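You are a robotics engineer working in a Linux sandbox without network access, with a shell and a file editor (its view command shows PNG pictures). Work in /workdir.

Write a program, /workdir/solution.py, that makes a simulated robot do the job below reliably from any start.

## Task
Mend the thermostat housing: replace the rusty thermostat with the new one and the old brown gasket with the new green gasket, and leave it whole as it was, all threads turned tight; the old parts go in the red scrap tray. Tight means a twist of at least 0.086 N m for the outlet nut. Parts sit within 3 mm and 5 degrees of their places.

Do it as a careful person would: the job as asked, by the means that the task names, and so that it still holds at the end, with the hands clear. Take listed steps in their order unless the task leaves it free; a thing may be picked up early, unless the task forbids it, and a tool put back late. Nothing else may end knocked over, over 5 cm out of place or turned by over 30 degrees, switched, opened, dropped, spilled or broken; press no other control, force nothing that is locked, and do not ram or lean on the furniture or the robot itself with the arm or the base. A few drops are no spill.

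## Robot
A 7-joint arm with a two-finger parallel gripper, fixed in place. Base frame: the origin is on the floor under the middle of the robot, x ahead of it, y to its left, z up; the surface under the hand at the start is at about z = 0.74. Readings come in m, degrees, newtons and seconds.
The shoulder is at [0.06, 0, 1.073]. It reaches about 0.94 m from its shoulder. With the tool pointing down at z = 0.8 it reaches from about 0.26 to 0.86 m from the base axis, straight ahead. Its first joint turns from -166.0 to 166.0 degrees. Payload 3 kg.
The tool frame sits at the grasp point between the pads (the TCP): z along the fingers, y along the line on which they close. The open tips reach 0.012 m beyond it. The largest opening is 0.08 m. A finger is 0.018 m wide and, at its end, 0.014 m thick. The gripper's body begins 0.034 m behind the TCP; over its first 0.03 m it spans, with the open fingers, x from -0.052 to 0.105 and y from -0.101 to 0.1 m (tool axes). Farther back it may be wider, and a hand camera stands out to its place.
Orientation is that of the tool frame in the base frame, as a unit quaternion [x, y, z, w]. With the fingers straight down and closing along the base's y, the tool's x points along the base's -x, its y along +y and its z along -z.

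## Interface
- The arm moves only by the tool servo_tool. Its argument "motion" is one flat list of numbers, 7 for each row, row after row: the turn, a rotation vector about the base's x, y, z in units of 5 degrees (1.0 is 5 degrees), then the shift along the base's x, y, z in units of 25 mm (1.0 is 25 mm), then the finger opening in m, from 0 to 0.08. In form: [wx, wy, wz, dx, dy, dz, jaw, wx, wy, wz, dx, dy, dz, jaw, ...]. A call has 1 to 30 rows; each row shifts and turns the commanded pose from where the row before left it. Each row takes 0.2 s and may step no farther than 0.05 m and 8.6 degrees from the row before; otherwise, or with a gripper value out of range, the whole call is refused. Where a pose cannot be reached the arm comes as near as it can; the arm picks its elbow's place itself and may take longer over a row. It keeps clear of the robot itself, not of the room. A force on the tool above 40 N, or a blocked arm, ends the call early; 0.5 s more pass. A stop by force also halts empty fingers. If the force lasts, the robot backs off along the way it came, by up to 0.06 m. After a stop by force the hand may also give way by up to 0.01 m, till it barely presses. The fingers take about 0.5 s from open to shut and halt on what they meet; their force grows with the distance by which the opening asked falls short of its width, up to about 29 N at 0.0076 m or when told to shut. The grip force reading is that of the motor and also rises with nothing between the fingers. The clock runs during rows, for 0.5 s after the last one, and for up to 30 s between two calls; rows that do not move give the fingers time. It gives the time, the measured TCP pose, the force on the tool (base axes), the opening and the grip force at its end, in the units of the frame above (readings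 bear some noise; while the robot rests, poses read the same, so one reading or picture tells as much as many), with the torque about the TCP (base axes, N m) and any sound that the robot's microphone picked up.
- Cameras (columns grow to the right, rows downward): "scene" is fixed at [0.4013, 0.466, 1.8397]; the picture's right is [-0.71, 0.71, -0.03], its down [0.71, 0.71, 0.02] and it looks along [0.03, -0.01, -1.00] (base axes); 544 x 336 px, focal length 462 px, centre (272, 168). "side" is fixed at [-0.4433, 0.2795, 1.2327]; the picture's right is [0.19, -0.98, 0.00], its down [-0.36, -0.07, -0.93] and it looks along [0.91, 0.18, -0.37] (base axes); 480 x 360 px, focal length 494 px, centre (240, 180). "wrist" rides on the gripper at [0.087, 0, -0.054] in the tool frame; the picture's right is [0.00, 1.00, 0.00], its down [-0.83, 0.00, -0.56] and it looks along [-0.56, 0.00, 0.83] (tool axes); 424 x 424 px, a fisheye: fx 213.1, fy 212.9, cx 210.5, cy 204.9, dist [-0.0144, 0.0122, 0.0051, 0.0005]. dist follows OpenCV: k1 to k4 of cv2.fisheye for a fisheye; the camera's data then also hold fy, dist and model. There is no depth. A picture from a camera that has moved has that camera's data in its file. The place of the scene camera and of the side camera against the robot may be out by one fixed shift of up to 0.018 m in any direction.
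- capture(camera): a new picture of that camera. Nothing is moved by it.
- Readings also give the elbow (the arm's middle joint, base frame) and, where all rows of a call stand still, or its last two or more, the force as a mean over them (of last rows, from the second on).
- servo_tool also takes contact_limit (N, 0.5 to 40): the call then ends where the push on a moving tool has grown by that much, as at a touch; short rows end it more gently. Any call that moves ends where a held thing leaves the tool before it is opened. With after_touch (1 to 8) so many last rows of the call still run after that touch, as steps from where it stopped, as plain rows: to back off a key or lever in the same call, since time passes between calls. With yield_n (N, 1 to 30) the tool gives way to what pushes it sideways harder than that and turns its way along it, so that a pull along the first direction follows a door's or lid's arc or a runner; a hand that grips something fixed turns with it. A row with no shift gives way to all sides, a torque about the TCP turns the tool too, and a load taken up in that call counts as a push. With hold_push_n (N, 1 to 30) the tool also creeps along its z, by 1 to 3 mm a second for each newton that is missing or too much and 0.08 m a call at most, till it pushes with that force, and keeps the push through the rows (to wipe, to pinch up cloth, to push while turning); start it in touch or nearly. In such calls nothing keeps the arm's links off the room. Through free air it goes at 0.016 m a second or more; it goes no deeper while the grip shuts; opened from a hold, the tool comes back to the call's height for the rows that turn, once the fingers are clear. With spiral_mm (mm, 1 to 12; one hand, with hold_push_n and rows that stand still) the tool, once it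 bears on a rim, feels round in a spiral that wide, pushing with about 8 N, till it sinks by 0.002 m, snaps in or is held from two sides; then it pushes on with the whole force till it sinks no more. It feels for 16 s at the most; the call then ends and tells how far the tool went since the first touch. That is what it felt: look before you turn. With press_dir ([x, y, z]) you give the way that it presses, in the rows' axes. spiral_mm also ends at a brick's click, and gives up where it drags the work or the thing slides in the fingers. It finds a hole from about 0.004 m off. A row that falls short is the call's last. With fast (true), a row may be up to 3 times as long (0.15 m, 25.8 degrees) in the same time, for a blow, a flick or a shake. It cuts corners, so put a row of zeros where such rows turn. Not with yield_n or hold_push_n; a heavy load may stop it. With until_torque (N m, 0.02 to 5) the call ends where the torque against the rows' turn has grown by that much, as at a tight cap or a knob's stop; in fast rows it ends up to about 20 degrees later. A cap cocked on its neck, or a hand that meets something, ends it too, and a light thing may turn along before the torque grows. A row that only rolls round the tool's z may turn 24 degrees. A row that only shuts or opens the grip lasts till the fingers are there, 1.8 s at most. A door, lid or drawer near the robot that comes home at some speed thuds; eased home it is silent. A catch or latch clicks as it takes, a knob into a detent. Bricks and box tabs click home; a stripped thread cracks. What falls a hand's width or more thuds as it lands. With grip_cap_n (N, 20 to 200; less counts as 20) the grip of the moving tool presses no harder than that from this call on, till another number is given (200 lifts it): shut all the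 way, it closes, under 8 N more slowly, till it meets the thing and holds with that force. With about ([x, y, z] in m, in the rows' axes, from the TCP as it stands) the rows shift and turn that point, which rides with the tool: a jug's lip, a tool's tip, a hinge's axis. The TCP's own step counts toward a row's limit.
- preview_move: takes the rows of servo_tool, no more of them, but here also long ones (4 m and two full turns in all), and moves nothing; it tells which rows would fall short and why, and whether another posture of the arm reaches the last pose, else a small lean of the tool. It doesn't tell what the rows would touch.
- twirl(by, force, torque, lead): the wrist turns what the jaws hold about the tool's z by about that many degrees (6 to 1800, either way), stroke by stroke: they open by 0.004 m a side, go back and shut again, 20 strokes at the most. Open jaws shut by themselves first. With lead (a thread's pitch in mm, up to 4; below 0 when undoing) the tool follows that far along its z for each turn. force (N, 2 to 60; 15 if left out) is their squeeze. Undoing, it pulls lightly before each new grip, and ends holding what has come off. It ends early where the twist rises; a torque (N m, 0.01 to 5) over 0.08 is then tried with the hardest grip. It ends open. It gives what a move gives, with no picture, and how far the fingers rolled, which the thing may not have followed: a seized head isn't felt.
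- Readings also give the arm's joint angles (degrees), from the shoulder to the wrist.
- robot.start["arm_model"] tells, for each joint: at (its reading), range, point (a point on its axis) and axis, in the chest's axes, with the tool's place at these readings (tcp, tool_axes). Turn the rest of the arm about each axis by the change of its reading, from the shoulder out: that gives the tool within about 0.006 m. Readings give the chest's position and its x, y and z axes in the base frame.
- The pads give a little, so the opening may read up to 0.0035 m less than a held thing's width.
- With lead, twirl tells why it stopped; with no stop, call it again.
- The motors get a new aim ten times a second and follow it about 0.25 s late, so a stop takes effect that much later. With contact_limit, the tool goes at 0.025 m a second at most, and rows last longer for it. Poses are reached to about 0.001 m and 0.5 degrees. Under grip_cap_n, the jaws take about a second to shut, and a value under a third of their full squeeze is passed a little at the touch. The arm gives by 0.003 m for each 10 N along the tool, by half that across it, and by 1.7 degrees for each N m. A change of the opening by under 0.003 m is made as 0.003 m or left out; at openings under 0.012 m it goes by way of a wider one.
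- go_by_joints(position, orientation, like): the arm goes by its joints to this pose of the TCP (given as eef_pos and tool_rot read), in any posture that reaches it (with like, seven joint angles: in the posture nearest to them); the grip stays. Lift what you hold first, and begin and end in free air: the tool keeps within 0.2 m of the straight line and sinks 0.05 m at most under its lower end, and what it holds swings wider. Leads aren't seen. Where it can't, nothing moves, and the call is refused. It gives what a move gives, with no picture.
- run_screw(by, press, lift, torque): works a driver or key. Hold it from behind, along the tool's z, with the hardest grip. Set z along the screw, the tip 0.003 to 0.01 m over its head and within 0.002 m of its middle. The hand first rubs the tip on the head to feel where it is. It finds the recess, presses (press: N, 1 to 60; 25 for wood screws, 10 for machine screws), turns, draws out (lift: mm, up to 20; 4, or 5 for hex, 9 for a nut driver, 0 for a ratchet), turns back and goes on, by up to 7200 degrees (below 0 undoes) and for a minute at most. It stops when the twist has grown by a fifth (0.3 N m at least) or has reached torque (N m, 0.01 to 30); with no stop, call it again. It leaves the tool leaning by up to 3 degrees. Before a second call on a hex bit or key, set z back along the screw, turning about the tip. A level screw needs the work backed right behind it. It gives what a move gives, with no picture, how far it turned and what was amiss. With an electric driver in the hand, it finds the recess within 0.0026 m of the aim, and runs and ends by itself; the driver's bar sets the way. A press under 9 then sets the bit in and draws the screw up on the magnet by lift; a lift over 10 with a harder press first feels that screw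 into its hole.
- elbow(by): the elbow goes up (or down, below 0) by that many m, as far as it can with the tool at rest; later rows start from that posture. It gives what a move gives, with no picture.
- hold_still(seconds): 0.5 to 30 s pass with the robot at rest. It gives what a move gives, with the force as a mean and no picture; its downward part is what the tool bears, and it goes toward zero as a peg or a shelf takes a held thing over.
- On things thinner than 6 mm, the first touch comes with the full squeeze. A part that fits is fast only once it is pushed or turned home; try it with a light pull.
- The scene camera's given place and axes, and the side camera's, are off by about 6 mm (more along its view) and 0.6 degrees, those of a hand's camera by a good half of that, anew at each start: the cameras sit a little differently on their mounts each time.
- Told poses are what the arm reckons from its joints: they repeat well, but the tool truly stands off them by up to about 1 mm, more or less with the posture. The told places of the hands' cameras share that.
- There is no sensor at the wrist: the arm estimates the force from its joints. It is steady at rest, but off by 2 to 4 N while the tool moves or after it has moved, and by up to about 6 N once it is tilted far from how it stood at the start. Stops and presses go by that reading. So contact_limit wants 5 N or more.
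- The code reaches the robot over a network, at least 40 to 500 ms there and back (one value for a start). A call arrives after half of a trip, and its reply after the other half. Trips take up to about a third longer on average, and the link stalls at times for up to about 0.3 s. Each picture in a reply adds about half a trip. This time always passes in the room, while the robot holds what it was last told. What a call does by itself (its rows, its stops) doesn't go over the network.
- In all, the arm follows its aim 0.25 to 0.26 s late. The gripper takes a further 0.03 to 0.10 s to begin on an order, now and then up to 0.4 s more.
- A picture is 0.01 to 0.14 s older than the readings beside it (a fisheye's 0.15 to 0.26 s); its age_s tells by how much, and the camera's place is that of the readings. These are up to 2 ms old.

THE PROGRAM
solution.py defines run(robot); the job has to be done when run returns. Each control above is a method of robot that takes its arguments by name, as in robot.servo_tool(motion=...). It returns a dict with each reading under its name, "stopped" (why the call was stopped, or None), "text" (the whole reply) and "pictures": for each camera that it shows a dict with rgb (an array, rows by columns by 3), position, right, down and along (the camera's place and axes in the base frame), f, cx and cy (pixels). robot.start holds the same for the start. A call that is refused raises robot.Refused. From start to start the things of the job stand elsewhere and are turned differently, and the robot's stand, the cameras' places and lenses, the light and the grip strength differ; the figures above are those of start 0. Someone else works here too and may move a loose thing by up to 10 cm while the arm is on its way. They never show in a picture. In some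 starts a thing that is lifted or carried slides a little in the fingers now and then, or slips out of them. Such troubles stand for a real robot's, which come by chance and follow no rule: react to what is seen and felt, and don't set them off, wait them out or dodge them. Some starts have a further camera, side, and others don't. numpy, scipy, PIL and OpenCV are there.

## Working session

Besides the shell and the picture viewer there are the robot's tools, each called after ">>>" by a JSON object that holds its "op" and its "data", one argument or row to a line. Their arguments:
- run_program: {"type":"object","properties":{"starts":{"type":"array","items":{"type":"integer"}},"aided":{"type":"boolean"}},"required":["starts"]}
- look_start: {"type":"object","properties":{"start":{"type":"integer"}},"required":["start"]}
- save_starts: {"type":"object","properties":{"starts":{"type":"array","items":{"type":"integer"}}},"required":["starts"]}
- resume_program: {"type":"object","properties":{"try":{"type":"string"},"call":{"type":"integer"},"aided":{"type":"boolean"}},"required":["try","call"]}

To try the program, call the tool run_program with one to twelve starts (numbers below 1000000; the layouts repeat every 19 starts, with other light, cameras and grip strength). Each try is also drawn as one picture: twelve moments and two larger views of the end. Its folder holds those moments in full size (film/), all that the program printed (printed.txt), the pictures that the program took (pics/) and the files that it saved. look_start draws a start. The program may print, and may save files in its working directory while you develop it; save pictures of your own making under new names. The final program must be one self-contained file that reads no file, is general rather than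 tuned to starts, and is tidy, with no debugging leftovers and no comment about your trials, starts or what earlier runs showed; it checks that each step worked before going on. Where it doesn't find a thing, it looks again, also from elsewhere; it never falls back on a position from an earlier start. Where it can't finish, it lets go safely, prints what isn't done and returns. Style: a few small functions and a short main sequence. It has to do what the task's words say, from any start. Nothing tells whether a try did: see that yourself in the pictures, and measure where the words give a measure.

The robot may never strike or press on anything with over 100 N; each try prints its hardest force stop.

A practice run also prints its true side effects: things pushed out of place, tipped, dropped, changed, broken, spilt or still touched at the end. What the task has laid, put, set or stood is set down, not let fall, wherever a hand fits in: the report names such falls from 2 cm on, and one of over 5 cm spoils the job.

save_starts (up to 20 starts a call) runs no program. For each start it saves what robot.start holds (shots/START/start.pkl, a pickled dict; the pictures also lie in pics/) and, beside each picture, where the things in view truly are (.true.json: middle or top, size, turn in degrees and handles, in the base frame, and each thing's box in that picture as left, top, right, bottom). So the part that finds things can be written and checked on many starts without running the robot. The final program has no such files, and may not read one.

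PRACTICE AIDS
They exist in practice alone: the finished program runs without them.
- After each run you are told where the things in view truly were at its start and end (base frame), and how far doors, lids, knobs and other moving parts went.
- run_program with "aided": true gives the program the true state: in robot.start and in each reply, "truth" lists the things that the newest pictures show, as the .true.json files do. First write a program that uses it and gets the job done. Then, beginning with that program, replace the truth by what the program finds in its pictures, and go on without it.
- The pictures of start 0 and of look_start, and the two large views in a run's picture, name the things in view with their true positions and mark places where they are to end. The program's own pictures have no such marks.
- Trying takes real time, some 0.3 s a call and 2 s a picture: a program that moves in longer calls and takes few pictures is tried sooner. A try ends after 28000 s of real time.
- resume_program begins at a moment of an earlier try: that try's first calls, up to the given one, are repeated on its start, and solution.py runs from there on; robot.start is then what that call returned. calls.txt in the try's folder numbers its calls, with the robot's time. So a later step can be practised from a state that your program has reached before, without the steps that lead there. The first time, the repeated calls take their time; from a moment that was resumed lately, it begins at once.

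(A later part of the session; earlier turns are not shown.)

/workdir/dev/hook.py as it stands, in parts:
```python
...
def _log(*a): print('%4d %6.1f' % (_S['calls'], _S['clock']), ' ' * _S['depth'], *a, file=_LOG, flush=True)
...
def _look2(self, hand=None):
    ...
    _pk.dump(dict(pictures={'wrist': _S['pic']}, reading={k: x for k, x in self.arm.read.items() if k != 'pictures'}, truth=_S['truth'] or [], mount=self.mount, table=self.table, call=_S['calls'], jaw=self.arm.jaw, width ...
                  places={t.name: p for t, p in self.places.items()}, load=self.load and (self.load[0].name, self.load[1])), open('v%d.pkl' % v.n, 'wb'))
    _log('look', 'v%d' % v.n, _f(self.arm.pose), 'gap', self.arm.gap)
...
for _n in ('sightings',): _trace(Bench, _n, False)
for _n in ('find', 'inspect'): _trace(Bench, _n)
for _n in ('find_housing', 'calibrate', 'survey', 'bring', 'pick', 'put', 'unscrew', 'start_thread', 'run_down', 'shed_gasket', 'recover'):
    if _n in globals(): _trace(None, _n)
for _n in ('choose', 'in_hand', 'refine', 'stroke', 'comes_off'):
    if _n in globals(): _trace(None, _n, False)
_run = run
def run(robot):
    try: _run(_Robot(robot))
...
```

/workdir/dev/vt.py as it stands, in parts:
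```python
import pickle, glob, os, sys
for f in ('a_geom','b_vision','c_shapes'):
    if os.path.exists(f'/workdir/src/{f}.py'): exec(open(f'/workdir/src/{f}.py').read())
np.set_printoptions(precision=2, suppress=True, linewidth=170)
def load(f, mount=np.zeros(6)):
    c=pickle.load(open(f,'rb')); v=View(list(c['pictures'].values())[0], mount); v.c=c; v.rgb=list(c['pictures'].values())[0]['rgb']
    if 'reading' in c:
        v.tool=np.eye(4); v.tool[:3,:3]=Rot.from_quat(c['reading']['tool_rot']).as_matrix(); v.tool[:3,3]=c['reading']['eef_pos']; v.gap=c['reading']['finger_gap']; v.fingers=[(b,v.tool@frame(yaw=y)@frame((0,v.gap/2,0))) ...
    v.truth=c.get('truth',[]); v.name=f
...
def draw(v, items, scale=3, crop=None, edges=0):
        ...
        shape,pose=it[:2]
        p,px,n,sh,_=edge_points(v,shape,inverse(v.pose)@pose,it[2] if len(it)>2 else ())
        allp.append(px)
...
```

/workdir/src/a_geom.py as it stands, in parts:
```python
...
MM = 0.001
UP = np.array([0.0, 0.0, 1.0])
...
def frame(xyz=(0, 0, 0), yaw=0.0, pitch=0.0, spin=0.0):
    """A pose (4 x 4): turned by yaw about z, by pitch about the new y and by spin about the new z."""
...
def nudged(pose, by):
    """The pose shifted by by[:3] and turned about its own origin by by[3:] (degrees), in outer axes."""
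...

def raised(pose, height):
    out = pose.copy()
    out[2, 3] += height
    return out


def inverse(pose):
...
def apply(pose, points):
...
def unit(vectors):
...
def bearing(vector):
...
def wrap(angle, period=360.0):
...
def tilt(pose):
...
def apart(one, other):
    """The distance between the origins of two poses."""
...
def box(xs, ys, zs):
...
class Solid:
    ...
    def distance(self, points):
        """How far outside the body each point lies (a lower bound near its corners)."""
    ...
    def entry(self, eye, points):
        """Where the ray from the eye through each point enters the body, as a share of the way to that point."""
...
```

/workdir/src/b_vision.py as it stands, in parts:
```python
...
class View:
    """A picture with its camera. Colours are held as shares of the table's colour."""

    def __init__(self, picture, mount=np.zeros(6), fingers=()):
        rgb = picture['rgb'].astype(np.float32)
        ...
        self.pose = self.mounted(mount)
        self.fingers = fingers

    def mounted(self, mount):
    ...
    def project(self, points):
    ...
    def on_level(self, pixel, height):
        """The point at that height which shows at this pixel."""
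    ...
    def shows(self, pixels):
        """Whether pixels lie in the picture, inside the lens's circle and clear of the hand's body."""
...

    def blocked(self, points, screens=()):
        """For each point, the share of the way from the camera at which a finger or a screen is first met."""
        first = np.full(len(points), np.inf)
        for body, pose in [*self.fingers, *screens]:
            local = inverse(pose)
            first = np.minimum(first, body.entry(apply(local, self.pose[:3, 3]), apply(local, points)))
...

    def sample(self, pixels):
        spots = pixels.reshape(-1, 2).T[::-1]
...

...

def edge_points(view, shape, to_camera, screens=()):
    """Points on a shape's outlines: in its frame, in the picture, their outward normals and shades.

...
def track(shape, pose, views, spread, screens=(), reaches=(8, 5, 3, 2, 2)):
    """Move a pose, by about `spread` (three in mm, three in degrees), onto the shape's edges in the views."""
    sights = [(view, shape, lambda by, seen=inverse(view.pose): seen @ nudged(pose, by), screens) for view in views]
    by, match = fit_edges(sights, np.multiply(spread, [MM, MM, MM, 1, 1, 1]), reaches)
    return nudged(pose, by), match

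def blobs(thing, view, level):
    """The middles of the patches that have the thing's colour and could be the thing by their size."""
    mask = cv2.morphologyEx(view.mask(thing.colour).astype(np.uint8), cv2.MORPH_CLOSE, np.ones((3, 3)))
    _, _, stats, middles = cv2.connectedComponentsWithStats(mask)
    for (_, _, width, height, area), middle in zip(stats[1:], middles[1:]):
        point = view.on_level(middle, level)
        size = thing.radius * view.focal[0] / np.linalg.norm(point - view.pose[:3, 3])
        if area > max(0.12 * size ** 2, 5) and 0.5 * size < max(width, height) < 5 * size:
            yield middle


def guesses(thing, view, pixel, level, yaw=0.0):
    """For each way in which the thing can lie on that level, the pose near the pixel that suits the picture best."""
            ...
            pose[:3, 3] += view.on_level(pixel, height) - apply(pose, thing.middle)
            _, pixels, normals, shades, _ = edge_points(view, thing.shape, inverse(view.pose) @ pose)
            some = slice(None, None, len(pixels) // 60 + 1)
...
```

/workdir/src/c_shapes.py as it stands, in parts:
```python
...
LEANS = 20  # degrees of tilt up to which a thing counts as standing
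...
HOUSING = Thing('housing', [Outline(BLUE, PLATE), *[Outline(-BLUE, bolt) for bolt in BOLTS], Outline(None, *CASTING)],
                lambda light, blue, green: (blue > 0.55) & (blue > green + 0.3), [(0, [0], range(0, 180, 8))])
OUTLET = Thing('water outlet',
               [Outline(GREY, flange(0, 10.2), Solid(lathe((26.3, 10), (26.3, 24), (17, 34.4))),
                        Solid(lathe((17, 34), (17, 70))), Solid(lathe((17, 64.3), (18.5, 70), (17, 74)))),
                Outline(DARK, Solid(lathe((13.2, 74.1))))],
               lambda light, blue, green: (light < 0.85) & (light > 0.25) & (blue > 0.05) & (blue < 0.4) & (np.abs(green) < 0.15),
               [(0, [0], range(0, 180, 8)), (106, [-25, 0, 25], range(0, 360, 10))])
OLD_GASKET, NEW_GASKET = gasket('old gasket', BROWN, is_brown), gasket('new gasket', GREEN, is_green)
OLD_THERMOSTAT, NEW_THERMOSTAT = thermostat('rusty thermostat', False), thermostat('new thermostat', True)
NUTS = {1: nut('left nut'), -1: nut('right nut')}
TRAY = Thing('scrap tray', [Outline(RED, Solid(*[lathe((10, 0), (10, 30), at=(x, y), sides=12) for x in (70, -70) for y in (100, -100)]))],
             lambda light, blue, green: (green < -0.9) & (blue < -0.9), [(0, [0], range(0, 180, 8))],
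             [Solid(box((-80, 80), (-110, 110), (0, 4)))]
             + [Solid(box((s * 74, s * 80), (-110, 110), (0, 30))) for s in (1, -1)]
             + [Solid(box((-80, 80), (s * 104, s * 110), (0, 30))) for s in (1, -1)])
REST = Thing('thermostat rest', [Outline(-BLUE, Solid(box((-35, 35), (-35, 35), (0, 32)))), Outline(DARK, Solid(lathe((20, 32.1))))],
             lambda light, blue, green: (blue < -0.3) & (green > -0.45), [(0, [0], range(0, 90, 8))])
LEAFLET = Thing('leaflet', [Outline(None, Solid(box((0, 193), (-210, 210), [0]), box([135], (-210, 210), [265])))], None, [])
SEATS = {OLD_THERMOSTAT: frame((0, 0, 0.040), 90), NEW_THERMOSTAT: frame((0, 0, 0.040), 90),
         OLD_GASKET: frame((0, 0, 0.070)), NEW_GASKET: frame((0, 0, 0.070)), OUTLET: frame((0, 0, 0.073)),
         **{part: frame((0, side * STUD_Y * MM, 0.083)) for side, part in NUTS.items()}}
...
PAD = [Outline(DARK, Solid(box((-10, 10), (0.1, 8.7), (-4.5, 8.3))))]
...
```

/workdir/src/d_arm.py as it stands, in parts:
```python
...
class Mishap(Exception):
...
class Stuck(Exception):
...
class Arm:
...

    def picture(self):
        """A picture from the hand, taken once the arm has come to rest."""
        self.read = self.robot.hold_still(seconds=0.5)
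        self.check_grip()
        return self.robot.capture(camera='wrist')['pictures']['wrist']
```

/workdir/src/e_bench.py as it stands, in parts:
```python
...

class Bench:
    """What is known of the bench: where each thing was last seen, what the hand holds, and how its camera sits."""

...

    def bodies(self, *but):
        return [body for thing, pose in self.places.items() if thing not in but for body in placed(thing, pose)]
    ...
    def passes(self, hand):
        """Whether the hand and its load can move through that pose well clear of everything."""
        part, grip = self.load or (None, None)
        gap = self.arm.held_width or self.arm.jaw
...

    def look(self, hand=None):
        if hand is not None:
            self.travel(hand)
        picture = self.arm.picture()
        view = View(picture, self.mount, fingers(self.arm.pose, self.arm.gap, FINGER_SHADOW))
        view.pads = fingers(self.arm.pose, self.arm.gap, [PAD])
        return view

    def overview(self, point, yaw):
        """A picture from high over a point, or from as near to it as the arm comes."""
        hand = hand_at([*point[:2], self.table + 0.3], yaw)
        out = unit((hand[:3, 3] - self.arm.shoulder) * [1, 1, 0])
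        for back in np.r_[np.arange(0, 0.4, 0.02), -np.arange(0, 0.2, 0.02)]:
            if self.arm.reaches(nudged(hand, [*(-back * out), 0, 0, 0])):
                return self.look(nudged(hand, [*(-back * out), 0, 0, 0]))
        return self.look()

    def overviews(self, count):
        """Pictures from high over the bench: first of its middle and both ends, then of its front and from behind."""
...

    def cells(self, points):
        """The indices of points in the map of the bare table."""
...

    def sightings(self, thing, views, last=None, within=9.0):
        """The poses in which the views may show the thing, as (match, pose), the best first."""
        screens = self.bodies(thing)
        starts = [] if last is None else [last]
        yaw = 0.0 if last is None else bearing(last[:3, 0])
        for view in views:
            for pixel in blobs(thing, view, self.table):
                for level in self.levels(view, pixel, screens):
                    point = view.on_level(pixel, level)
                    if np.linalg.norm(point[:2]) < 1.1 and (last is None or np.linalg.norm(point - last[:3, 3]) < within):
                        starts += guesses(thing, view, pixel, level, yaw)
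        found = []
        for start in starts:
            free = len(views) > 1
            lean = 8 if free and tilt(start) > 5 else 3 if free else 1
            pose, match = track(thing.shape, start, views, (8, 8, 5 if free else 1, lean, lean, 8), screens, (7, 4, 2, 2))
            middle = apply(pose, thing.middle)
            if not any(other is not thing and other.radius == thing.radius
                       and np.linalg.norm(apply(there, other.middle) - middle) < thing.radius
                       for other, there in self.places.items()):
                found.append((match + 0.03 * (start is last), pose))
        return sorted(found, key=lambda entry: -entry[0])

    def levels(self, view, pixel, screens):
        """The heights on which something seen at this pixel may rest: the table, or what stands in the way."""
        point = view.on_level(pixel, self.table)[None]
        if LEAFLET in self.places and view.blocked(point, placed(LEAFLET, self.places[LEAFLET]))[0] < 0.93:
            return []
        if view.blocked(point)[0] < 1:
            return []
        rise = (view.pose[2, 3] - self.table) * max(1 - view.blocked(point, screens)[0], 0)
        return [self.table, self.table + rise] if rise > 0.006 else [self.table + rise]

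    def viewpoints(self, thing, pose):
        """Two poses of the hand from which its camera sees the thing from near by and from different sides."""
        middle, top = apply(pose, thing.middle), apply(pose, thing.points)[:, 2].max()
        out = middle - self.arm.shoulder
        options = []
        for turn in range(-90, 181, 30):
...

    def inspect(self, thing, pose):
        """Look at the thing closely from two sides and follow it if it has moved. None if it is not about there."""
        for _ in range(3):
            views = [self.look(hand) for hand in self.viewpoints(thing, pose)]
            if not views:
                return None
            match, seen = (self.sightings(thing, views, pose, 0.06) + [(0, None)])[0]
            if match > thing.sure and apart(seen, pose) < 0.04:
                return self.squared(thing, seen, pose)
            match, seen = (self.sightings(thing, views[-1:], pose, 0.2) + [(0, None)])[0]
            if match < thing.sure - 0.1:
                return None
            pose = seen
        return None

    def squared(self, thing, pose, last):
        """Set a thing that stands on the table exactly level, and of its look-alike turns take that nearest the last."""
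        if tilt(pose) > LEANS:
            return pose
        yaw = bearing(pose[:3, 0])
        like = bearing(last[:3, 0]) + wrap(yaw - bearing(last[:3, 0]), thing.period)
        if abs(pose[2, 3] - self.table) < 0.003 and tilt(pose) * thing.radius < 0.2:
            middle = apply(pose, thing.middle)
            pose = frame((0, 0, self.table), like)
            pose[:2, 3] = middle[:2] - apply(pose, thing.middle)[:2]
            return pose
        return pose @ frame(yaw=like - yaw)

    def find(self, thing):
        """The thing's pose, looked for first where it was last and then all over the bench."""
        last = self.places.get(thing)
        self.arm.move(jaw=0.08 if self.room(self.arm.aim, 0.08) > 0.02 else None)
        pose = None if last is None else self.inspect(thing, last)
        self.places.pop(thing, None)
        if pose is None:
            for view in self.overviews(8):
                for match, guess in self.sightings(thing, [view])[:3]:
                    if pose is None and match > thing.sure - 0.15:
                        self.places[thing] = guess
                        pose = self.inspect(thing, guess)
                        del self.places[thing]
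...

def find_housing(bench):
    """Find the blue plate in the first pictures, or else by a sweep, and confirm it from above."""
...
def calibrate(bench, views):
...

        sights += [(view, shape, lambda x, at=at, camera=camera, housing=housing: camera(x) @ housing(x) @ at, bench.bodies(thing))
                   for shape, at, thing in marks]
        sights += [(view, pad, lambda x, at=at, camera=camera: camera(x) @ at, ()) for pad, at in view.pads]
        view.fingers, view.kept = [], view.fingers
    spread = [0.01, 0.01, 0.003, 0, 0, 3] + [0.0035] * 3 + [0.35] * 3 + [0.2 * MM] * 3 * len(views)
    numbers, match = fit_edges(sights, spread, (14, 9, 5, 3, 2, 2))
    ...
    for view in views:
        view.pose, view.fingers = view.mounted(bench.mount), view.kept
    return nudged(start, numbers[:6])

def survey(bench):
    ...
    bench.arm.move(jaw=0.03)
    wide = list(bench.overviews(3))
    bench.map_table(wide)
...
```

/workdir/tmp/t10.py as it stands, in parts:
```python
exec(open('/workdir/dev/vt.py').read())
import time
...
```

```bash
cd /workdir; cp -r src tmp/src_v1; python - <<'E'
import re
def sub(f,a,b,n=1):
    s=open(f).read(); assert s.count(a)>=1,(f,a); open(f,'w').write(s.replace(a,b) if n==0 else s.replace(a,b,n))
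f='src/b_vision.py'
sub(f,"def __init__(self, picture, mount=np.zeros(6), fingers=()):","def __init__(self, picture, mount=np.zeros(6), hand=None, gap=0.0):")
sub(f,"        self.fingers = fingers\n","        self.hand, self.gap = hand, gap\n        self.fingers = [] if hand is None else fingers(hand, gap, FINGER_SHADOW)\n")
sub(f,'''    def blocked(self, points, screens=()):
        """For each point, the share of the way from the camera at which a finger or a screen is first met."""
        first = np.full(len(points), np.inf)
        for body, pose in [*self.fingers, *screens]:
''','''    def blocked(self, points, screens):
        """For each point, the share of the way from the camera at which one of the placed solids is first met."""
        first = np.full(len(points), np.inf)
        for body, pose in screens:
''')
sub(f,'''    def sample(self, pixels):''','''    def covered(self, screens):
        """The pixels that show these placed solids, and a narrow border round them."""
        mask = np.zeros(self.colour.shape[:2], np.uint8)
        for body, pose in screens:
            rim, _ = body.rim(apply(inverse(pose), self.pose[:3, 3]), 0.02)
            cv2.fillPoly(mask, [np.rint(self.project(apply(pose, rim))).astype(np.int32)], 1)
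        return cv2.dilate(mask, np.ones((5, 5))) > 0

    def sample(self, pixels):''')
sub(f,"def edge_points(view, shape, to_camera, screens=()):","def edge_points(view, shape, to_camera, screens):")
sub(f,'''    sights = [(view, shape, lambda by, seen=inverse(view.pose): seen @ nudged(pose, by), screens) for view in views]
''','''    sights = [(view, shape, lambda by, seen=inverse(view.pose): seen @ nudged(pose, by), [*view.fingers, *screens])
              for view in views]
''')
sub(f,'''def blobs(thing, view, level):
    """The middles of the patches that have the thing's colour and could be the thing by their size."""
    mask = cv2.morphologyEx(view.mask(thing.colour).astype(np.uint8), cv2.MORPH_CLOSE, np.ones((3, 3)))
    _, _, stats, middles = cv2.connectedComponentsWithStats(mask)
    for (_, _, width, height, area), middle in zip(stats[1:], middles[1:]):
        point = view.on_level(middle, level)
        size = thing.radius * view.focal[0] / np.linalg.norm(point - view.pose[:3, 3])
        if area > max(0.12 * size ** 2, 5) and 0.5 * size < max(width, height) < 5 * size:
            yield middle
''','''def blobs(thing, view, level, screens):
    """The middles of patches that could be the thing by colour and size, with and without the known things."""
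    mask = cv2.morphologyEx(view.mask(thing.colour).astype(np.uint8), cv2.MORPH_CLOSE, np.ones((3, 3)))
    found = []
    for pixels in (mask * ~view.covered(screens), mask):
        _, _, stats, middles = cv2.connectedComponentsWithStats(pixels)
        for (_, _, width, height, area), middle in zip(stats[1:], middles[1:]):
            size = thing.radius * view.focal[0] / np.linalg.norm(view.on_level(middle, level) - view.pose[:3, 3])
            fits = area > max(0.12 * size ** 2, 5) and 0.5 * size < max(width, height) < 5 * size
            if fits and all(np.linalg.norm(middle - other) > 0.3 * size for other in found):
                found.append(middle)
    return found
''')
sub(f,"edge_points(view, thing.shape, inverse(view.pose) @ pose)","edge_points(view, thing.shape, inverse(view.pose) @ pose, view.fingers)")

f='src/e_bench.py'
s=open(f).read()
a=s.index("    def look(self, hand=None):"); b=s.index("    def cells(self, points):")
s=s[:a]+'''    def look(self, hand=None):
        if hand is not None:
            self.travel(hand)
        return View(self.arm.picture(), self.mount, self.arm.pose, self.arm.gap)

    def overview(self, point, yaw, height=0.3):
        """A picture from high over a point, or from as near to it as the arm comes."""
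        out = unit((point - self.arm.shoulder) * [1, 1, 0])
        for back in np.r_[np.arange(0, 0.4, 0.02), -np.arange(0, 0.2, 0.02)]:
            hand = hand_at([*(point - back * out)[:2], self.table + height], yaw)
            if self.arm.reaches(hand) and self.passes(hand):
                return self.look(hand)
        return self.look()

    def overviews(self, stations):
        return [self.overview(apply(self.housing, (x, y, 0)), bearing(self.housing[:3, 0]) + turn) for x, y, turn in stations]

'''+s[b:]
a=s.index("    def sightings(self"); b=s.index("    def viewpoints(self")
s=s[:a]+'''    def sightings(self, thing, views, last=None, within=9.0):
        """The poses in which the views may show the thing, as (match, pose), the best first."""
        screens = self.bodies(thing)
        starts = [] if last is None else [last]
        if thing in SEATS:
            starts.append(self.seat(thing))
        yaw = 0.0 if last is None else bearing(last[:3, 0])
        for view in views:
            for pixel in blobs(thing, view, self.table, screens):
                for level in self.levels(view, pixel, screens):
                    point = view.on_level(pixel, level)
                    if np.linalg.norm(point[:2]) < 1.1 and (last is None or np.linalg.norm(point - last[:3, 3]) < within):
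                        starts += guesses(thing, view, pixel, level, yaw)
        found = []
        for start in starts:
            showing = [view for view in views if view.shows(view.project(apply(start, [thing.middle])))[0]]
            if showing and not self.twin_at(thing, start):
                rise, lean = (1, 1) if len(showing) == 1 else (5, 8 if tilt(start) > 5 else 3)
                pose, match = track(thing.shape, start, showing, (8, 8, rise, lean, lean, 8), screens, (7, 4, 2, 2))
                found.append((match + 0.03 * (start is last) - 0.05 * (len(views) - len(showing)), pose))
        return sorted(found, key=lambda entry: -entry[0])

    def twin_at(self, thing, pose):
        """Whether another thing of the same kind is known to be there."""
        return any(other is not thing and other.radius == thing.radius
                   and np.linalg.norm(apply(there, other.middle) - apply(pose, thing.middle)) < thing.radius
                   for other, there in self.places.items())

    def levels(self, view, pixel, screens):
        """The heights on which something seen at this pixel may rest: the table, or what stands in the way."""
        point = view.on_level(pixel, self.table)[None]
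        leaflet = placed(LEAFLET, self.places[LEAFLET]) if LEAFLET in self.places else []
        if view.blocked(point, leaflet + view.fingers)[0] < 0.93:
            return []
        rise = (view.pose[2, 3] - self.table) * max(1 - view.blocked(point, screens)[0], 0)
        return [self.table, self.table + rise] if rise > 0.006 else [self.table + rise]

'''+s[b:]
a=s.index("    def inspect(self"); b=s.index("def find_housing")
s=s[:a]+'''    def inspect(self, thing, pose):
        """Look at the thing closely from two sides and follow it if it has moved. None if it is not about there."""
        for _ in range(3):
            self.places[thing] = pose
            views = [self.look(hand) for hand in self.viewpoints(thing, pose)]
            match, seen = (self.sightings(thing, views, pose, 0.06) + [(0, pose)])[0]
            for spin in range(0, thing.period, 20) if match > thing.sure - 0.2 and thing is NEW_THERMOSTAT else ():
                spun, better = track(thing.shape, seen @ frame(yaw=spin), views, (1, 1, 1, 2, 2, 10), self.bodies(thing), (4, 2, 2))
                match, seen = (better, spun) if better > match else (match, seen)
            if match > thing.sure and apart(seen, pose) < 0.04:
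                self.places[thing] = self.squared(thing, seen, pose)
                return self.places[thing]
            match, pose = (self.sightings(thing, views[-1:], pose, 0.2) + [(0, pose)])[0]
            if match < thing.sure - 0.1:
                break
        del self.places[thing]
        return None

    def squared(self, thing, pose, last):
        """Of the thing's look-alike turns take that nearest the last, and set it level if it stands so."""
        yaw = bearing(pose[:3, 0])
        like = bearing(last[:3, 0]) + wrap(yaw - bearing(last[:3, 0]), thing.period)
        if tilt(pose) > min(LEANS, 0.2 / thing.radius):
            return pose @ frame(yaw=like - yaw) if tilt(pose) < LEANS else pose
        level = frame((0, 0, self.table if abs(pose[2, 3] - self.table) < 0.003 else pose[2, 3]), like)
        level[:2, 3] = (apply(pose, thing.middle) - apply(level, thing.middle))[:2]
        return level

    def find(self, thing):
        """The thing's pose: where it was last, or else where a search finds it."""
        if thing not in self.places:
            return self.search(thing, self.housing[:3, 3])
        last = self.places[thing]
        self.arm.move(jaw=0.08 if self.room(self.arm.aim, 0.08) > 0.02 else None)
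        pose = self.inspect(thing, last)
        return self.search(thing, last[:3, 3]) if pose is None else pose

    def search(self, thing, near):
        """Look for the thing from above, first round a point and then all over the bench."""
        out = bearing(near - self.arm.shoulder)
        for stations in [None, *STATIONS]:
            views = self.overviews(stations) if stations else [self.overview(near, out + turn, 0.2) for turn in (0, 120)]
            tried = []
            for match, guess in self.sightings(thing, views):
                if match > thing.sure - 0.15 and len(tried) < 3 and all(apart(guess, other) > 0.03 for other in tried):
                    tried.append(guess)
                    if self.inspect(thing, guess) is not None:
                        return self.places[thing]
        raise Stuck(f'the {thing.name} was not found')


'''+s[b:]
s=s.replace('''class Bench:
''','''# Where the hand stands for pictures of the whole bench, as x, y and yaw against the housing.
STATIONS = [[(-0.07, 0, 0), (-0.05, 0.22, 0), (-0.05, -0.25, 0)], [(0, -0.15, 120), (0, 0.1, 150), (0, 0.1, -70)],
            [(-0.2, -0.2, 0), (-0.2, 0, 0), (-0.2, 0.2, 0)]]


class Bench:
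''')
s=s.replace('''        sights += [(view, shape, lambda x, at=at, camera=camera, housing=housing: camera(x) @ housing(x) @ at, bench.bodies(thing))
                   for shape, at, thing in marks]
        sights += [(view, pad, lambda x, at=at, camera=camera: camera(x) @ at, ()) for pad, at in view.pads]
        view.fingers, view.kept = [], view.fingers
''','''        sights += [(view, shape, lambda x, at=at, camera=camera, housing=housing: camera(x) @ housing(x) @ at,
                    view.fingers + bench.bodies(thing)) for shape, at, thing in marks]
        sights += [(view, pad, lambda x, at=at, camera=camera: camera(x) @ at, [])
                   for pad, at in fingers(view.hand, view.gap, [PAD])]
''')
s=s.replace("        view.pose, view.fingers = view.mounted(bench.mount), view.kept\n","        view.pose = view.mounted(bench.mount)\n")
s=s.replace("wide = list(bench.overviews(3))","wide = bench.overviews(STATIONS[0])")
s=s.replace("[0.01, 0.01, 0.003, 0, 0, 3]","[0.01, 0.01, 0.002, 0, 0, 3]")
open(f,'w').write(s)
E
cat > src/f_job.py <<'E'


# ---------------------------------------------------------------- picking and placing

class Hold:
    """A way to hold a part, in mm: the point between the fingertips and how high they stay over its foot.

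    `turns` are the hand's yaws against the part; without them the part is round there and may lie in any way.
    """

    def __init__(self, point, floor, opening, width, turns=None):
        self.point, self.turns = MM * np.array(point, float), turns
        self.floor, self.opening, self.width = MM * floor, MM * opening, MM * width

    def hand(self, point, turn, pitch):
        """The hand round that point, with the part's foot at height zero."""
        hand = hand_at(point, turn, pitch) @ frame((0, 0, -0.006))
        return raised(hand, max(self.floor - apply(hand, box((-9, 9), [0], [12]))[:, 2].min(), 0))

    def hands(self, part, pose):
        """The poses in which the hand can hold the part where it is, each with a cost."""
        foot = frame((0, 0, part.foot(pose)))
        if self.turns and tilt(pose) < (45 if self is TAB else LEANS):
            base, turns = pose, self.turns
        elif self.turns is None and LEANS < tilt(pose) < 180 - LEANS:
            base, turns = foot, bearing(pose[:3, 2]) + np.array([0, 180])
        elif self.turns is None and (tilt(pose) > LEANS or self is RIM):
            base, turns = foot, range(0, 360, 30)
        else:
            return []
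        point = apply(inverse(base) @ pose, self.point)
        return [(0.002 * abs(pitch), base @ self.hand(point, turn, pitch)) for turn in turns for pitch in PITCHES]


PITCHES = (0, -15, 15, -23, 30, 45)
TAB = Hold((-55.6, 0, 10.5), 4.5, 16, 2.4, (90, -90))
BRIDGE, RIM = Hold((0, 0, 44), 38, 30, 11.5, (0, 180)), Hold((0, 0, 29), 2, 72, 53)
FLATS, COLLAR = Hold((0, 0, 9), 4, 24, 12.4, range(0, 360, 60)), Hold((0, 0, 3), 1.6, 30, 16)
NECK, LYING_NECK = Hold((0, 0, 51), 40, 55, 34, range(0, 360, 30)), Hold((0, 0, 52), 2, 55, 34)
HOLDS = {OLD_GASKET: [TAB], NEW_GASKET: [TAB], OLD_THERMOSTAT: [RIM, BRIDGE], NEW_THERMOSTAT: [BRIDGE, RIM],
         OUTLET: [NECK, LYING_NECK], **{part: [FLATS, COLLAR] for part in NUTS.values()}}


def cheapest(options, extra):
    """The option (cost, ...) whose cost is least once its extra cost is added, or None if all are out."""
    best, least = None, np.inf
    for cost, *option in sorted(options, key=lambda option: option[0]):
        if cost >= least:
            break
        cost += extra(*option)
        if cost < least:
            best, least = (cost, *option), cost
    return best


def awkwardness(bench, hand, hold, part):
    """The cost of a pose of the hand: small where it has room, endless where it has none or is out of reach."""
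    if tilt(hand) < 128 or not bench.arm.reaches(hand):
        return np.inf
    room = bench.room(hand, hold.opening, part)
    return np.inf if room < 0.003 else 15 * max(0.015 - room, 0) + 2e-4 * abs(bench.arm.twist(hand) - 30)


def plan_put(bench, part, hold, grip, goal):
    """The best of a goal's poses of the hand, as (cost, hand). A goal gives them for any grip on the part."""
    return cheapest(goal(grip), lambda hand: awkwardness(bench, hand, hold, part))


def plan_pick(bench, part, goal):
    """The best way to take the part so that it can be put at the goal, as (cost, hand, hold)."""
    pose = bench.places[part]

    def extra(hand, hold):
        cost = awkwardness(bench, hand, hold, part)
        if hold is NECK:
            cost += 0.1 * (1 - abs(hand[:3, 1] @ pose[:3, 1]))
        return cost if cost == np.inf else cost + (plan_put(bench, part, hold, inverse(hand) @ pose, goal) or [np.inf])[0]

    return cheapest([(cost + 0.1 * rank, hand, hold) for rank, hold in enumerate(HOLDS[part])
                     for cost, hand in hold.hands(part, pose)], extra)


def on_seat(bench, part):
    turns = (0, 180) if part is NEW_THERMOSTAT else (0,)
    return lambda grip: [(0, bench.seat(part) @ frame(yaw=turn) @ inverse(grip)) for turn in turns]


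def on_spots(part, spots, per_degree, fits=lambda pose: True):
    """The goal of setting a part down on one of the (cost, point) spots, at a cost for each degree that it leans."""
    def goal(grip):
        hands = []
        for yaw, pitch in itertools.product(range(0, 360, 30), PITCHES):
            hand = hand_at((0, 0, 0), yaw, pitch)
            pose = hand @ grip
            under = np.r_[apply(pose, part.middle)[:2], part.foot(pose)]
            tips = apply(hand, box((-9, 9), [0], [12]))[:, 2].min() - under[2]
            for cost, spot in spots:
                shift = np.r_[spot - under + max(0.0025 - tips, 0) * UP, 0, 0, 0]
                if fits(moved(pose, shift[:3])):
                    hands.append((cost + per_degree * tilt(pose) + 0.001 * abs(pitch), moved(hand, shift[:3])))
        return hands
    return goal


def aside(bench, part):
    """The goal of standing a part up out of the way: a thermostat in its rest, any other on the bare table."""
    if part is NEW_THERMOSTAT and REST in bench.places:
        return on_spots(part, [(0, bench.places[REST][:3, 3] + 0.014 * UP)], 0.01, lambda pose: tilt(pose) < 15)
    near = bench.places[part][:3, 3] if part is NEW_GASKET else apply(bench.housing, (-0.15, 0, 0))
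    return on_spots(part, bench.free_spots(part, near, 0.09 + part.radius), 0.01)


def lies_in_tray(bench, part, pose, margin=0.0):
    inside = np.abs(apply(inverse(bench.places[TRAY]) @ pose, part.points)[:, :2]) < np.array([0.077, 0.107]) - margin
    return inside.all() and part.foot(pose) < bench.table + 0.015


def in_tray(bench, part):
    """The goal of setting an old part down in the tray, clear of its walls and of the other one."""
    others = [body for other in (OLD_GASKET, OLD_THERMOSTAT) if other is not part for body in placed(other, bench.places[other])]
    spots = [(0.0, apply(bench.places[TRAY], (x, y, 0.004))) for x in np.linspace(-0.036, 0.036, 5) for y in np.linspace(-0.066, 0.066, 7)]
    if part is OLD_GASKET:
        spots = [(2 * (0.045 - apply(inverse(bench.places[TRAY]), spot)[1]), spot) for _, spot in spots]
        return on_spots(part, spots, 0.02, lambda pose: lies_in_tray(bench, part, pose, 0.012))
    spots = [(4 * (0.03 - distance(placed(part, frame(spot)), others)) + np.linalg.norm(spot - bench.places[TRAY][:3, 3]), spot)
             for _, spot in spots]
    return on_spots(part, spots, 0.0005, lambda pose: lies_in_tray(bench, part, pose, 0.012))


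def in_hand(bench, spread):
    """See how the part sits in the fingers."""
    part, hold, grip = bench.load
    view = bench.look()
    pose, match = track(part.shape, view.hand @ grip, [view], spread, bench.bodies(part), (12, 7, 4, 2, 2) if spread[2] > 2 else (4, 2, 2))
    if match > 0.3:
        bench.load = part, hold, inverse(view.hand) @ pose
    return match


def grasp(bench, part, hold, pose):
    """Shut the fingers on a part that is at this pose."""
    arm = bench.arm
    arm.move(jaw=0.0)
    if abs(arm.gap - hold.width) > 0.0008 + 0.2 * hold.width:
        arm.release(hold.opening)
        raise Mishap(f'the fingers missed the {part.name}')
    arm.held_width, bench.load = arm.gap, (part, hold, inverse(arm.pose) @ pose)


def reach_down(bench, hand, hold, part):
    """Bring the open fingers down round a part, feeling for anything in their way."""
    arm = bench.arm
    arm.move(jaw=hold.opening)
    over = apply(bench.places[part], part.points)[:, 2].max() + 0.02 - hand[2, 3]
    bench.travel(raised(hand, over))
    arm.settle()
    if arm.touch(hand, 0.003) and apart(arm.pose, hand) > 0.002:
        raise Mishap(f'the fingers met something on their way to the {part.name}')
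    arm.settle()


def pick(bench, part, hand, hold):
    pose = bench.places[part]
    reach_down(bench, hand, hold, part)
    grasp(bench, part, hold, pose)
    in_hand(bench, (1, 1, 0.3, 0.5, 0.5, 2))
    if part is OUTLET and bench.seated(OLD_GASKET):
        shed_gasket(bench)
    bench.arm.move(raised(hand, 0.028), step=0.005)


def shed_gasket(bench):
    """Hold the outlet just off its seat, still on the studs, till the old gasket no longer clings to it."""
    arm, seat = bench.arm, bench.seat(OLD_GASKET)
    arm.move(raised(arm.aim, 0.012), step=0.003)
    for _ in range(8):
        arm.wait(8)
        view = bench.look()
        screens = bench.bodies(OLD_GASKET, OUTLET) + placed(OUTLET, view.hand @ bench.load[2])
        down, up = [track(OLD_GASKET.shape, raised(seat, z), [view], (1, 1, 1, 1, 1, 1), screens, (4, 2, 2))[1] for z in (0, 0.012)]
        if down > up:
            return


def lower(bench, goal):
    """Carry the part over its goal, see how it sits in the fingers and lower it. Returns how high over the goal it stopped."""
    arm = bench.arm
    part, hold, grip = bench.load
    plan = plan_put(bench, part, hold, grip, goal)
    if plan is None:
        raise Mishap(f'there is no room to set the {part.name} down')
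    target = plan[1] @ grip
    over = next((z for z in np.arange(0.02, 0.15, 0.004) if bench.passes(raised(plan[1], z))), 0.06)
    bench.travel(raised(plan[1], over))
    in_hand(bench, (0.5, 0.5, 6, 1.5, 1.5, 1))
    hand = target @ inverse(bench.load[2])
    arm.move(raised(hand, over - 0.008))
    arm.settle()
    if not arm.touch(raised(hand, 0.006), 0.003):
        arm.touch(raised(hand, -0.003))
    return arm.pose[2, 3] - hand[2, 3]


def let_go(bench):
    part, hold, grip = bench.load
    bench.places[part], bench.load = bench.arm.pose @ grip, None
    bench.arm.release(hold.opening)
    bench.arm.move(raised(bench.arm.aim, 0.035), step=0.012)


def put(bench, goal, within):
    """Set the held part down at the goal; where it stops too high, lift it and try again."""
    for _ in range(4):
        if lower(bench, goal) < within:
            return let_go(bench)
        bench.arm.move(raised(bench.arm.aim, 0.012), step=0.004)
    raise Mishap(f'the {bench.load[0].name} does not go down into its place')


def take(bench, part, goal):
    """Pick the part up so that it can go to the goal. Where no grip allows that, stand it aside instead and return False."""
    plan = plan_pick(bench, part, goal)
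    if plan is not None:
        pick(bench, part, *plan[1:])
        return True
    goal = aside(bench, part)
    plan = plan_pick(bench, part, goal)
    if plan is None:
        raise Stuck(f'the {part.name} lies where the hand cannot take it')
    pick(bench, part, *plan[1:])
    put(bench, goal, 0.012)
    return False


def recover(bench):
    """After a mishap: stand a part that is still held aside, or search for one that was lost."""
    arm = bench.arm
    if bench.load and arm.held_width:
        put(bench, aside(bench, bench.load[0]), 0.012)
    elif bench.load:
        part, near, bench.load = bench.load[0], arm.pose[:3, 3], None
        bench.places.pop(part, None)
        arm.move(raised(arm.aim, max(bench.table + 0.2 - near[2], 0)))
        arm.move(jaw=0.08)
        bench.search(part, near)
    else:
        arm.move(raised(arm.aim, 0.04), step=0.012)


def persist(bench, step, *arguments):
    """Repeat a step until it reports that its work is done, recovering from any mishap."""
    trouble = None
    for _ in range(12):
        try:
            if trouble:
                recover(bench)
            trouble = None
            if step(bench, *arguments):
                return
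        except Mishap as mishap:
            trouble = mishap
    raise Stuck(trouble or 'it failed again and again')


# ---------------------------------------------------------------- the nuts

THREAD = 1.25 * MM / 6  # a nut's travel in one stroke of 60 degrees
STROKES = 37  # about so many strokes lie between the start of the thread and the seat


def nut_hand(bench, side, turn, strokes):
    """The hand round a nut that is so many strokes above its seat. It leans outward, clear of the outlet's neck."""
    return raised(bench.seat(NUTS[side]), strokes * THREAD) @ FLATS.hand(FLATS.point, 90 + turn, 15 * side)


def stroke(bench, side, way, strokes, checked=False):
    """Shut the fingers on the nut and turn it by 60 degrees, up (way 1) or down (way -1) its thread.

    In a checked stroke it stops, and returns True, as soon as the nut stands fast and wedges the fingers apart.
    """
    arm = bench.arm
    rows, gaps = arm.correction() + arm.rows(jaw=0.0), []
    for share in (0, 0.5, 1) if checked else (1,):
        if share:
            rows += arm.rows(nut_hand(bench, side, way * (60 * share - 30), strokes + way * share), turn=20)
        arm.run(rows, fast=True)
        rows, gaps = [], gaps + [arm.gap]
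        if arm.gap < FLATS.width / 2:
            raise Mishap('the nut is not on its stud')
        if arm.gap > min(gaps) + 0.0007:
            return True
    return False


def regrip(bench, side, way, strokes):
    arm = bench.arm
    arm.run(arm.rows(jaw=FLATS.opening) + arm.rows(nut_hand(bench, side, -30 * way, strokes), turn=20), fast=True)


def comes_off(bench):
    """Pull lightly on the nut. If it is still on its thread, ease off again."""
    arm = bench.arm
    start, height = arm.aim, arm.pose[2, 3]
    arm.move(raised(start, 0.005))
    if arm.pose[2, 3] - height > 0.0028:
        return True
    arm.move(start)
    return False


def unscrew(bench, side, strokes):
    """Turn a nut off its stud and keep hold of it."""
    nut = NUTS[side]
    reach_down(bench, nut_hand(bench, side, -30, strokes), FLATS, nut)
    for count in range(strokes, STROKES + 15):
        stroke(bench, side, 1, min(count, STROKES - 1))
        height = min(count + 1, STROKES)
        bench.places[nut] = raised(bench.seat(nut), height * THREAD)
        if count >= STROKES - 6 and comes_off(bench):
            grip = inverse(nut_hand(bench, side, 30, 0)) @ bench.seat(nut) @ frame(yaw=120)
            bench.arm.held_width, bench.load = FLATS.width, (nut, FLATS, grip)
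            return bench.arm.move(raised(bench.arm.aim, 0.015), step=0.005)
        regrip(bench, side, 1, min(height, STROKES - 1))
    raise Mishap('the nut does not come off')


def on_stud(bench, side):
    """The goal of holding a nut on the tip of its stud, with the hand ready to turn it down."""
    ready = nut_hand(bench, side, 30, STROKES)

    def goal(grip):
        tip = raised(bench.seat(NUTS[side]), STROKES * THREAD)
        hands = [tip @ frame(yaw=turn) @ inverse(grip) for turn in range(0, 360, 60)]
        return [(0, hand) for hand in hands if np.abs(hand - ready)[:3, :3].max() < 0.15]
    return goal


def start_thread(bench, side):
    """Press the held nut on the stud's tip and turn it till a pull no longer lifts it."""
    arm = bench.arm
    for _ in range(6):
        if lower(bench, on_stud(bench, side)) < 0.0025:
            axis = frame(apply(arm.aim @ bench.load[2], (0, 0, 0)))
            start = raised(arm.pose, -0.0015)
            arm.run([row for turn in range(0, 61, 6) for row in arm.rows(axis @ frame(yaw=-turn) @ inverse(axis) @ start)])
            arm.move(raised(arm.aim, 0.0015))
            if not comes_off(bench):
                bench.places[NUTS[side]], bench.load, arm.held_width = arm.pose @ bench.load[2], None, 0.0
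                return
        arm.move(raised(arm.aim, 0.012), step=0.004)
    raise Mishap('the nut does not take its thread')


def run_down(bench, side, strokes):
    """Turn a nut down till it is tight. Returns how many strokes it is then above its seat."""
    for count in range(strokes, -12, -1):
        regrip(bench, side, -1, max(count, 1))
        tight = stroke(bench, side, -1, max(count, 1), checked=True)
        bench.places[NUTS[side]] = raised(bench.seat(NUTS[side]), max(count - 1, 0) * THREAD)
        if tight:
            bench.arm.release(FLATS.opening)
            bench.arm.move(raised(bench.arm.aim, 0.03), step=0.012)
            return count
    raise Mishap('the nut does not come tight')


def strokes_up(bench, side):
    """How many strokes above its seat the nut is seen on its stud; None if it is elsewhere."""
    at = apply(inverse(bench.seat(NUTS[side])), bench.find(NUTS[side])[:3, 3])
    if np.linalg.norm(at[:2]) > 0.004 or at[2] > 0.012 or tilt(bench.places[NUTS[side]]) > LEANS:
        return None
    return 0 if at[2] < 0.0015 else min(int(at[2] / THREAD), STROKES - 1)


# ---------------------------------------------------------------- the steps
# Each looks first, returns True if its work is done, and otherwise has a go at it.

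def take_off_nut(bench, side):
    strokes = strokes_up(bench, side)
    if strokes is None:
        return off_housing(bench, NUTS[side])
    unscrew(bench, side, strokes)
    put(bench, aside(bench, NUTS[side]), 0.012)


def off_housing(bench, part):
    pose = bench.places[part]
    if part.foot(pose) < bench.table + 0.05:
        return True
    goal = aside(bench, part)
    if take(bench, part, goal):
        put(bench, goal, 0.012)


def take_off_outlet(bench):
    bench.find(OUTLET)
    return off_housing(bench, OUTLET)


def scrap(bench, part):
    if lies_in_tray(bench, part, bench.find(part)):
        return True
    goal = in_tray(bench, part)
    if take(bench, part, goal):
        put(bench, goal, 0.012)


def fit(bench, part):
    bench.find(part)
    if bench.seated(part):
        return True
    if take(bench, part, on_seat(bench, part)):
        put(bench, on_seat(bench, part), 0.003)


def fit_nut(bench, side):
    strokes = strokes_up(bench, side)
    if strokes is not None:
        reach_down(bench, nut_hand(bench, side, 30, strokes), FLATS, NUTS[side])
    elif take(bench, NUTS[side], on_stud(bench, side)):
        start_thread(bench, side)
        strokes = STROKES - 1
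    else:
        return False
    return run_down(bench, side, strokes) < 8 and strokes_up(bench, side) == 0


STEPS = [('take off the left nut', take_off_nut, 1), ('take off the right nut', take_off_nut, -1),
         ('take off the water outlet', take_off_outlet),
         ('scrap the old gasket', scrap, OLD_GASKET), ('scrap the rusty thermostat', scrap, OLD_THERMOSTAT),
         ('fit the new thermostat', fit, NEW_THERMOSTAT), ('fit the new gasket', fit, NEW_GASKET),
         ('fit the water outlet', fit, OUTLET),
         ('fit and tighten the left nut', fit_nut, 1), ('fit and tighten the right nut', fit_nut, -1)]


def run(robot):
    bench, steps = Bench(robot), list(STEPS)
    try:
        survey(bench)
        while steps:
            persist(bench, *steps[0][1:])
            steps.pop(0)
        print('The thermostat and the gasket are replaced, and both nuts are tight.')
    except (Stuck, Mishap, robot.Refused) as trouble:
        print(f'Stopped: {trouble}. Not done:', '; '.join(step[0] for step in steps))
    bench.arm.move(raised(bench.arm.aim, max(bench.table + 0.25 - bench.arm.aim[2, 3], 0)))
E
python - <<'E'
def sub(f,a,b,n=1):
    s=open(f).read(); assert s.count(a)>=1,(f,a); open(f,'w').write(s.replace(a,b) if n==0 else s.replace(a,b,n))
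sub('/workdir/src/a_geom.py','''def raised(pose, height):
    out = pose.copy()
    out[2, 3] += height
    return out
''','''def moved(pose, shift):
    out = pose.copy()
    out[:3, 3] += shift
    return out


def raised(pose, height):
    return moved(pose, height * UP)
''')
f='/workdir/src/d_arm.py'
sub(f,'''    def picture(self):
        """A picture from the hand, taken once the arm has come to rest."""
        self.read = self.robot.hold_still(seconds=0.5)
        self.check_grip()
''','''    def wait(self, seconds):
        self.read = self.robot.hold_still(seconds=seconds)
        self.check_grip()

    def picture(self):
        """A picture from the hand, taken once the arm has come to rest."""
        self.wait(0.5)
''')
f='/workdir/src/e_bench.py'
sub(f,"part, grip = self.load or (None, None)","part, _, grip = self.load or (None, None, None)")
sub(f,'''    def bodies(self, *but):''','''    def seated(self, part):
        """Whether the part was last seen in its place on the housing."""
        if part not in self.places:
            return False
        off = inverse(self.seat(part)) @ self.places[part]
        turned = wrap(bearing(off[:3, 0]), part.period)
        return np.linalg.norm(off[:3, 3]) < 0.003 and tilt(off) < 4 and abs(turned) < 5

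    def bodies(self, *but):''')
f='/workdir/dev/hook.py'
sub(f,"load=self.load and (self.load[0].name, self.load[1])","load=self.load and (self.load[0].name, self.load[2])")
sub(f,"for _n in ('find', 'inspect')","for _n in ('search', 'inspect')")
sub(f,"('find_housing', 'calibrate', 'survey', 'bring', 'pick', 'put', 'unscrew', 'start_thread', 'run_down', 'shed_gasket', 'recover')","('find_housing', 'calibrate', 'survey', 'pick', 'put', 'lower', 'unscrew', 'start_thread', 'run_down', 'shed_gasket', 'recover', 'take_off_nut', 'take_off_outlet', 'scrap', 'fit', 'fit_nut')")
sub(f,"('choose', 'in_hand', 'refine', 'stroke', 'comes_off')","('plan_pick', 'comes_off', 'strokes_up')")
sub(f,"_run = run\n",'''_ih = in_hand
def in_hand(bench, spread):
    g = bench.load[2]; m = _ih(bench, spread); d = bench.load[2] @ inverse(g)
    _log('in_hand match %.2f shift' % m, (1000 * (bench.load[2] - g)[:3, 3]).round(1), 'turn', Rot.from_matrix(d[:3, :3]).as_rotvec(degrees=True).round(1))
    return m
_st = stroke
def stroke(bench, side, way, strokes, checked=False):
    a = bench.arm; e = (1000 * (a.pose - a.aim)[:3, 3]).round(1); r = _st(bench, side, way, strokes, checked)
    _log('.stroke', strokes, r, 'e0', e, 'e1', (1000 * (a.pose - a.aim)[:3, 3]).round(1), 'gap', a.gap, 'F', a.read['wrist_force'], 'J7', a.read['joint angles'][6])
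    return r
STEPS = [(s[0], globals()[s[1].__name__], *s[2:]) for s in STEPS]
_run = run
''')
f='/workdir/dev/vt.py'
sub(f,"for f in ('a_geom','b_vision','c_shapes'):","for f in ('a_geom','b_vision','c_shapes','d_arm','e_bench','f_job'):")
sub(f,"def load(f, mount=np.zeros(6)):\n    c=pickle.load(open(f,'rb')); v=View(list(c['pictures'].values())[0], mount)","def load(f, mount=None):\n    c=pickle.load(open(f,'rb')); v=View(list(c['pictures'].values())[0], c.get('mount',np.zeros(6)) if mount is None else mount)")
sub(f,"v.gap=c['reading']['finger_gap'];","v.gap=c['reading']['finger_gap']; v.hand=v.tool;")
sub(f,"it[2] if len(it)>2 else ())","[*v.fingers,*(it[2] if len(it)>2 else ())])")
E
cat >> dev/vt.py <<'E'
THINGS={t.name:t for t in [HOUSING,OUTLET,OLD_GASKET,NEW_GASKET,OLD_THERMOSTAT,NEW_THERMOSTAT,*NUTS.values(),TRAY,REST,LEAFLET]}
class FakeRobot:
    def __init__(s,reading=None):
        s.start=pickle.load(open('/workdir/shots/0/start.pkl','rb'))
        if reading: s.start.update(reading)
def bench_of(v):
    b=Bench(FakeRobot(v.c['reading'])); b.mount=v.c['mount']; b.table=v.c['table']; b.places={THINGS[k]:p for k,p in v.c['places'].items()}
    f=os.path.dirname(v.name)+'/bench.pkl'
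    if os.path.exists(f):
        d=pickle.load(open(f,'rb')); b.bare,b.corner=d['bare'],d['corner']
    return b
def P(x): return '<%.1f %.1f %.1f y%.1f t%.1f>' % (*(x[:3, 3] * 1000), bearing(x[:3, 0]), tilt(x))
E
cat > tmp/t3.py <<'E'
exec(open('dev/vt.py').read())
import time
v=load('runs/012_start9/v8.pkl'); b=bench_of(v)
wide=[load(f'runs/012_start9/v{i}.pkl',b.mount) for i in (1,2,3)]
t=time.time(); print([(round(m,2),P(p)) for m,p in b.sightings(NEW_THERMOSTAT,wide)[:4]],time.time()-t)
for side in (1,-1):
    print(side,[(turn,round(1000*b.room(nut_hand(b,side,turn,0),0.024,NUTS[side]),1), round(1000*distance([(s,nut_hand(b,side,turn,0)) for s in HAND],b.bodies()),1)) for turn in (-45,-30,0,30,45)])
for s in (0,2,5,17,18):
    v=load(f'runs/012_start{s}/v11.pkl'); b=bench_of(v); print('start',s)
    def show(tag,part,goal):
        t=time.time(); p=plan_pick(b,part,goal)
        if p is None: print(' ',tag,'NONE',round(time.time()-t,1)); return
        grip=inverse(p[1])@b.places[part]; q=plan_put(b,part,p[2],grip,goal)
        print(' ',tag,'cost %.2f'%p[0],'pick',P(p[1]),'tw %.0f'%b.arm.twist(p[1]),'w',p[2].width,'put',P(q[1]),'tw %.0f'%b.arm.twist(q[1]),'part in H',P(inverse(b.housing)@q[1]@grip),round(time.time()-t,1)); b.places[part]=q[1]@grip
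    for side in (1,-1):
        nut=NUTS[side]; grip=inverse(nut_hand(b,side,30,0))@b.seat(nut)@frame(yaw=120); q=plan_put(b,nut,FLATS,grip,aside(b,nut)); b.places[nut]=q[1]@grip
        print('  nut',round(q[0],2),P(q[1]),P(inverse(b.housing)@b.places[nut]))
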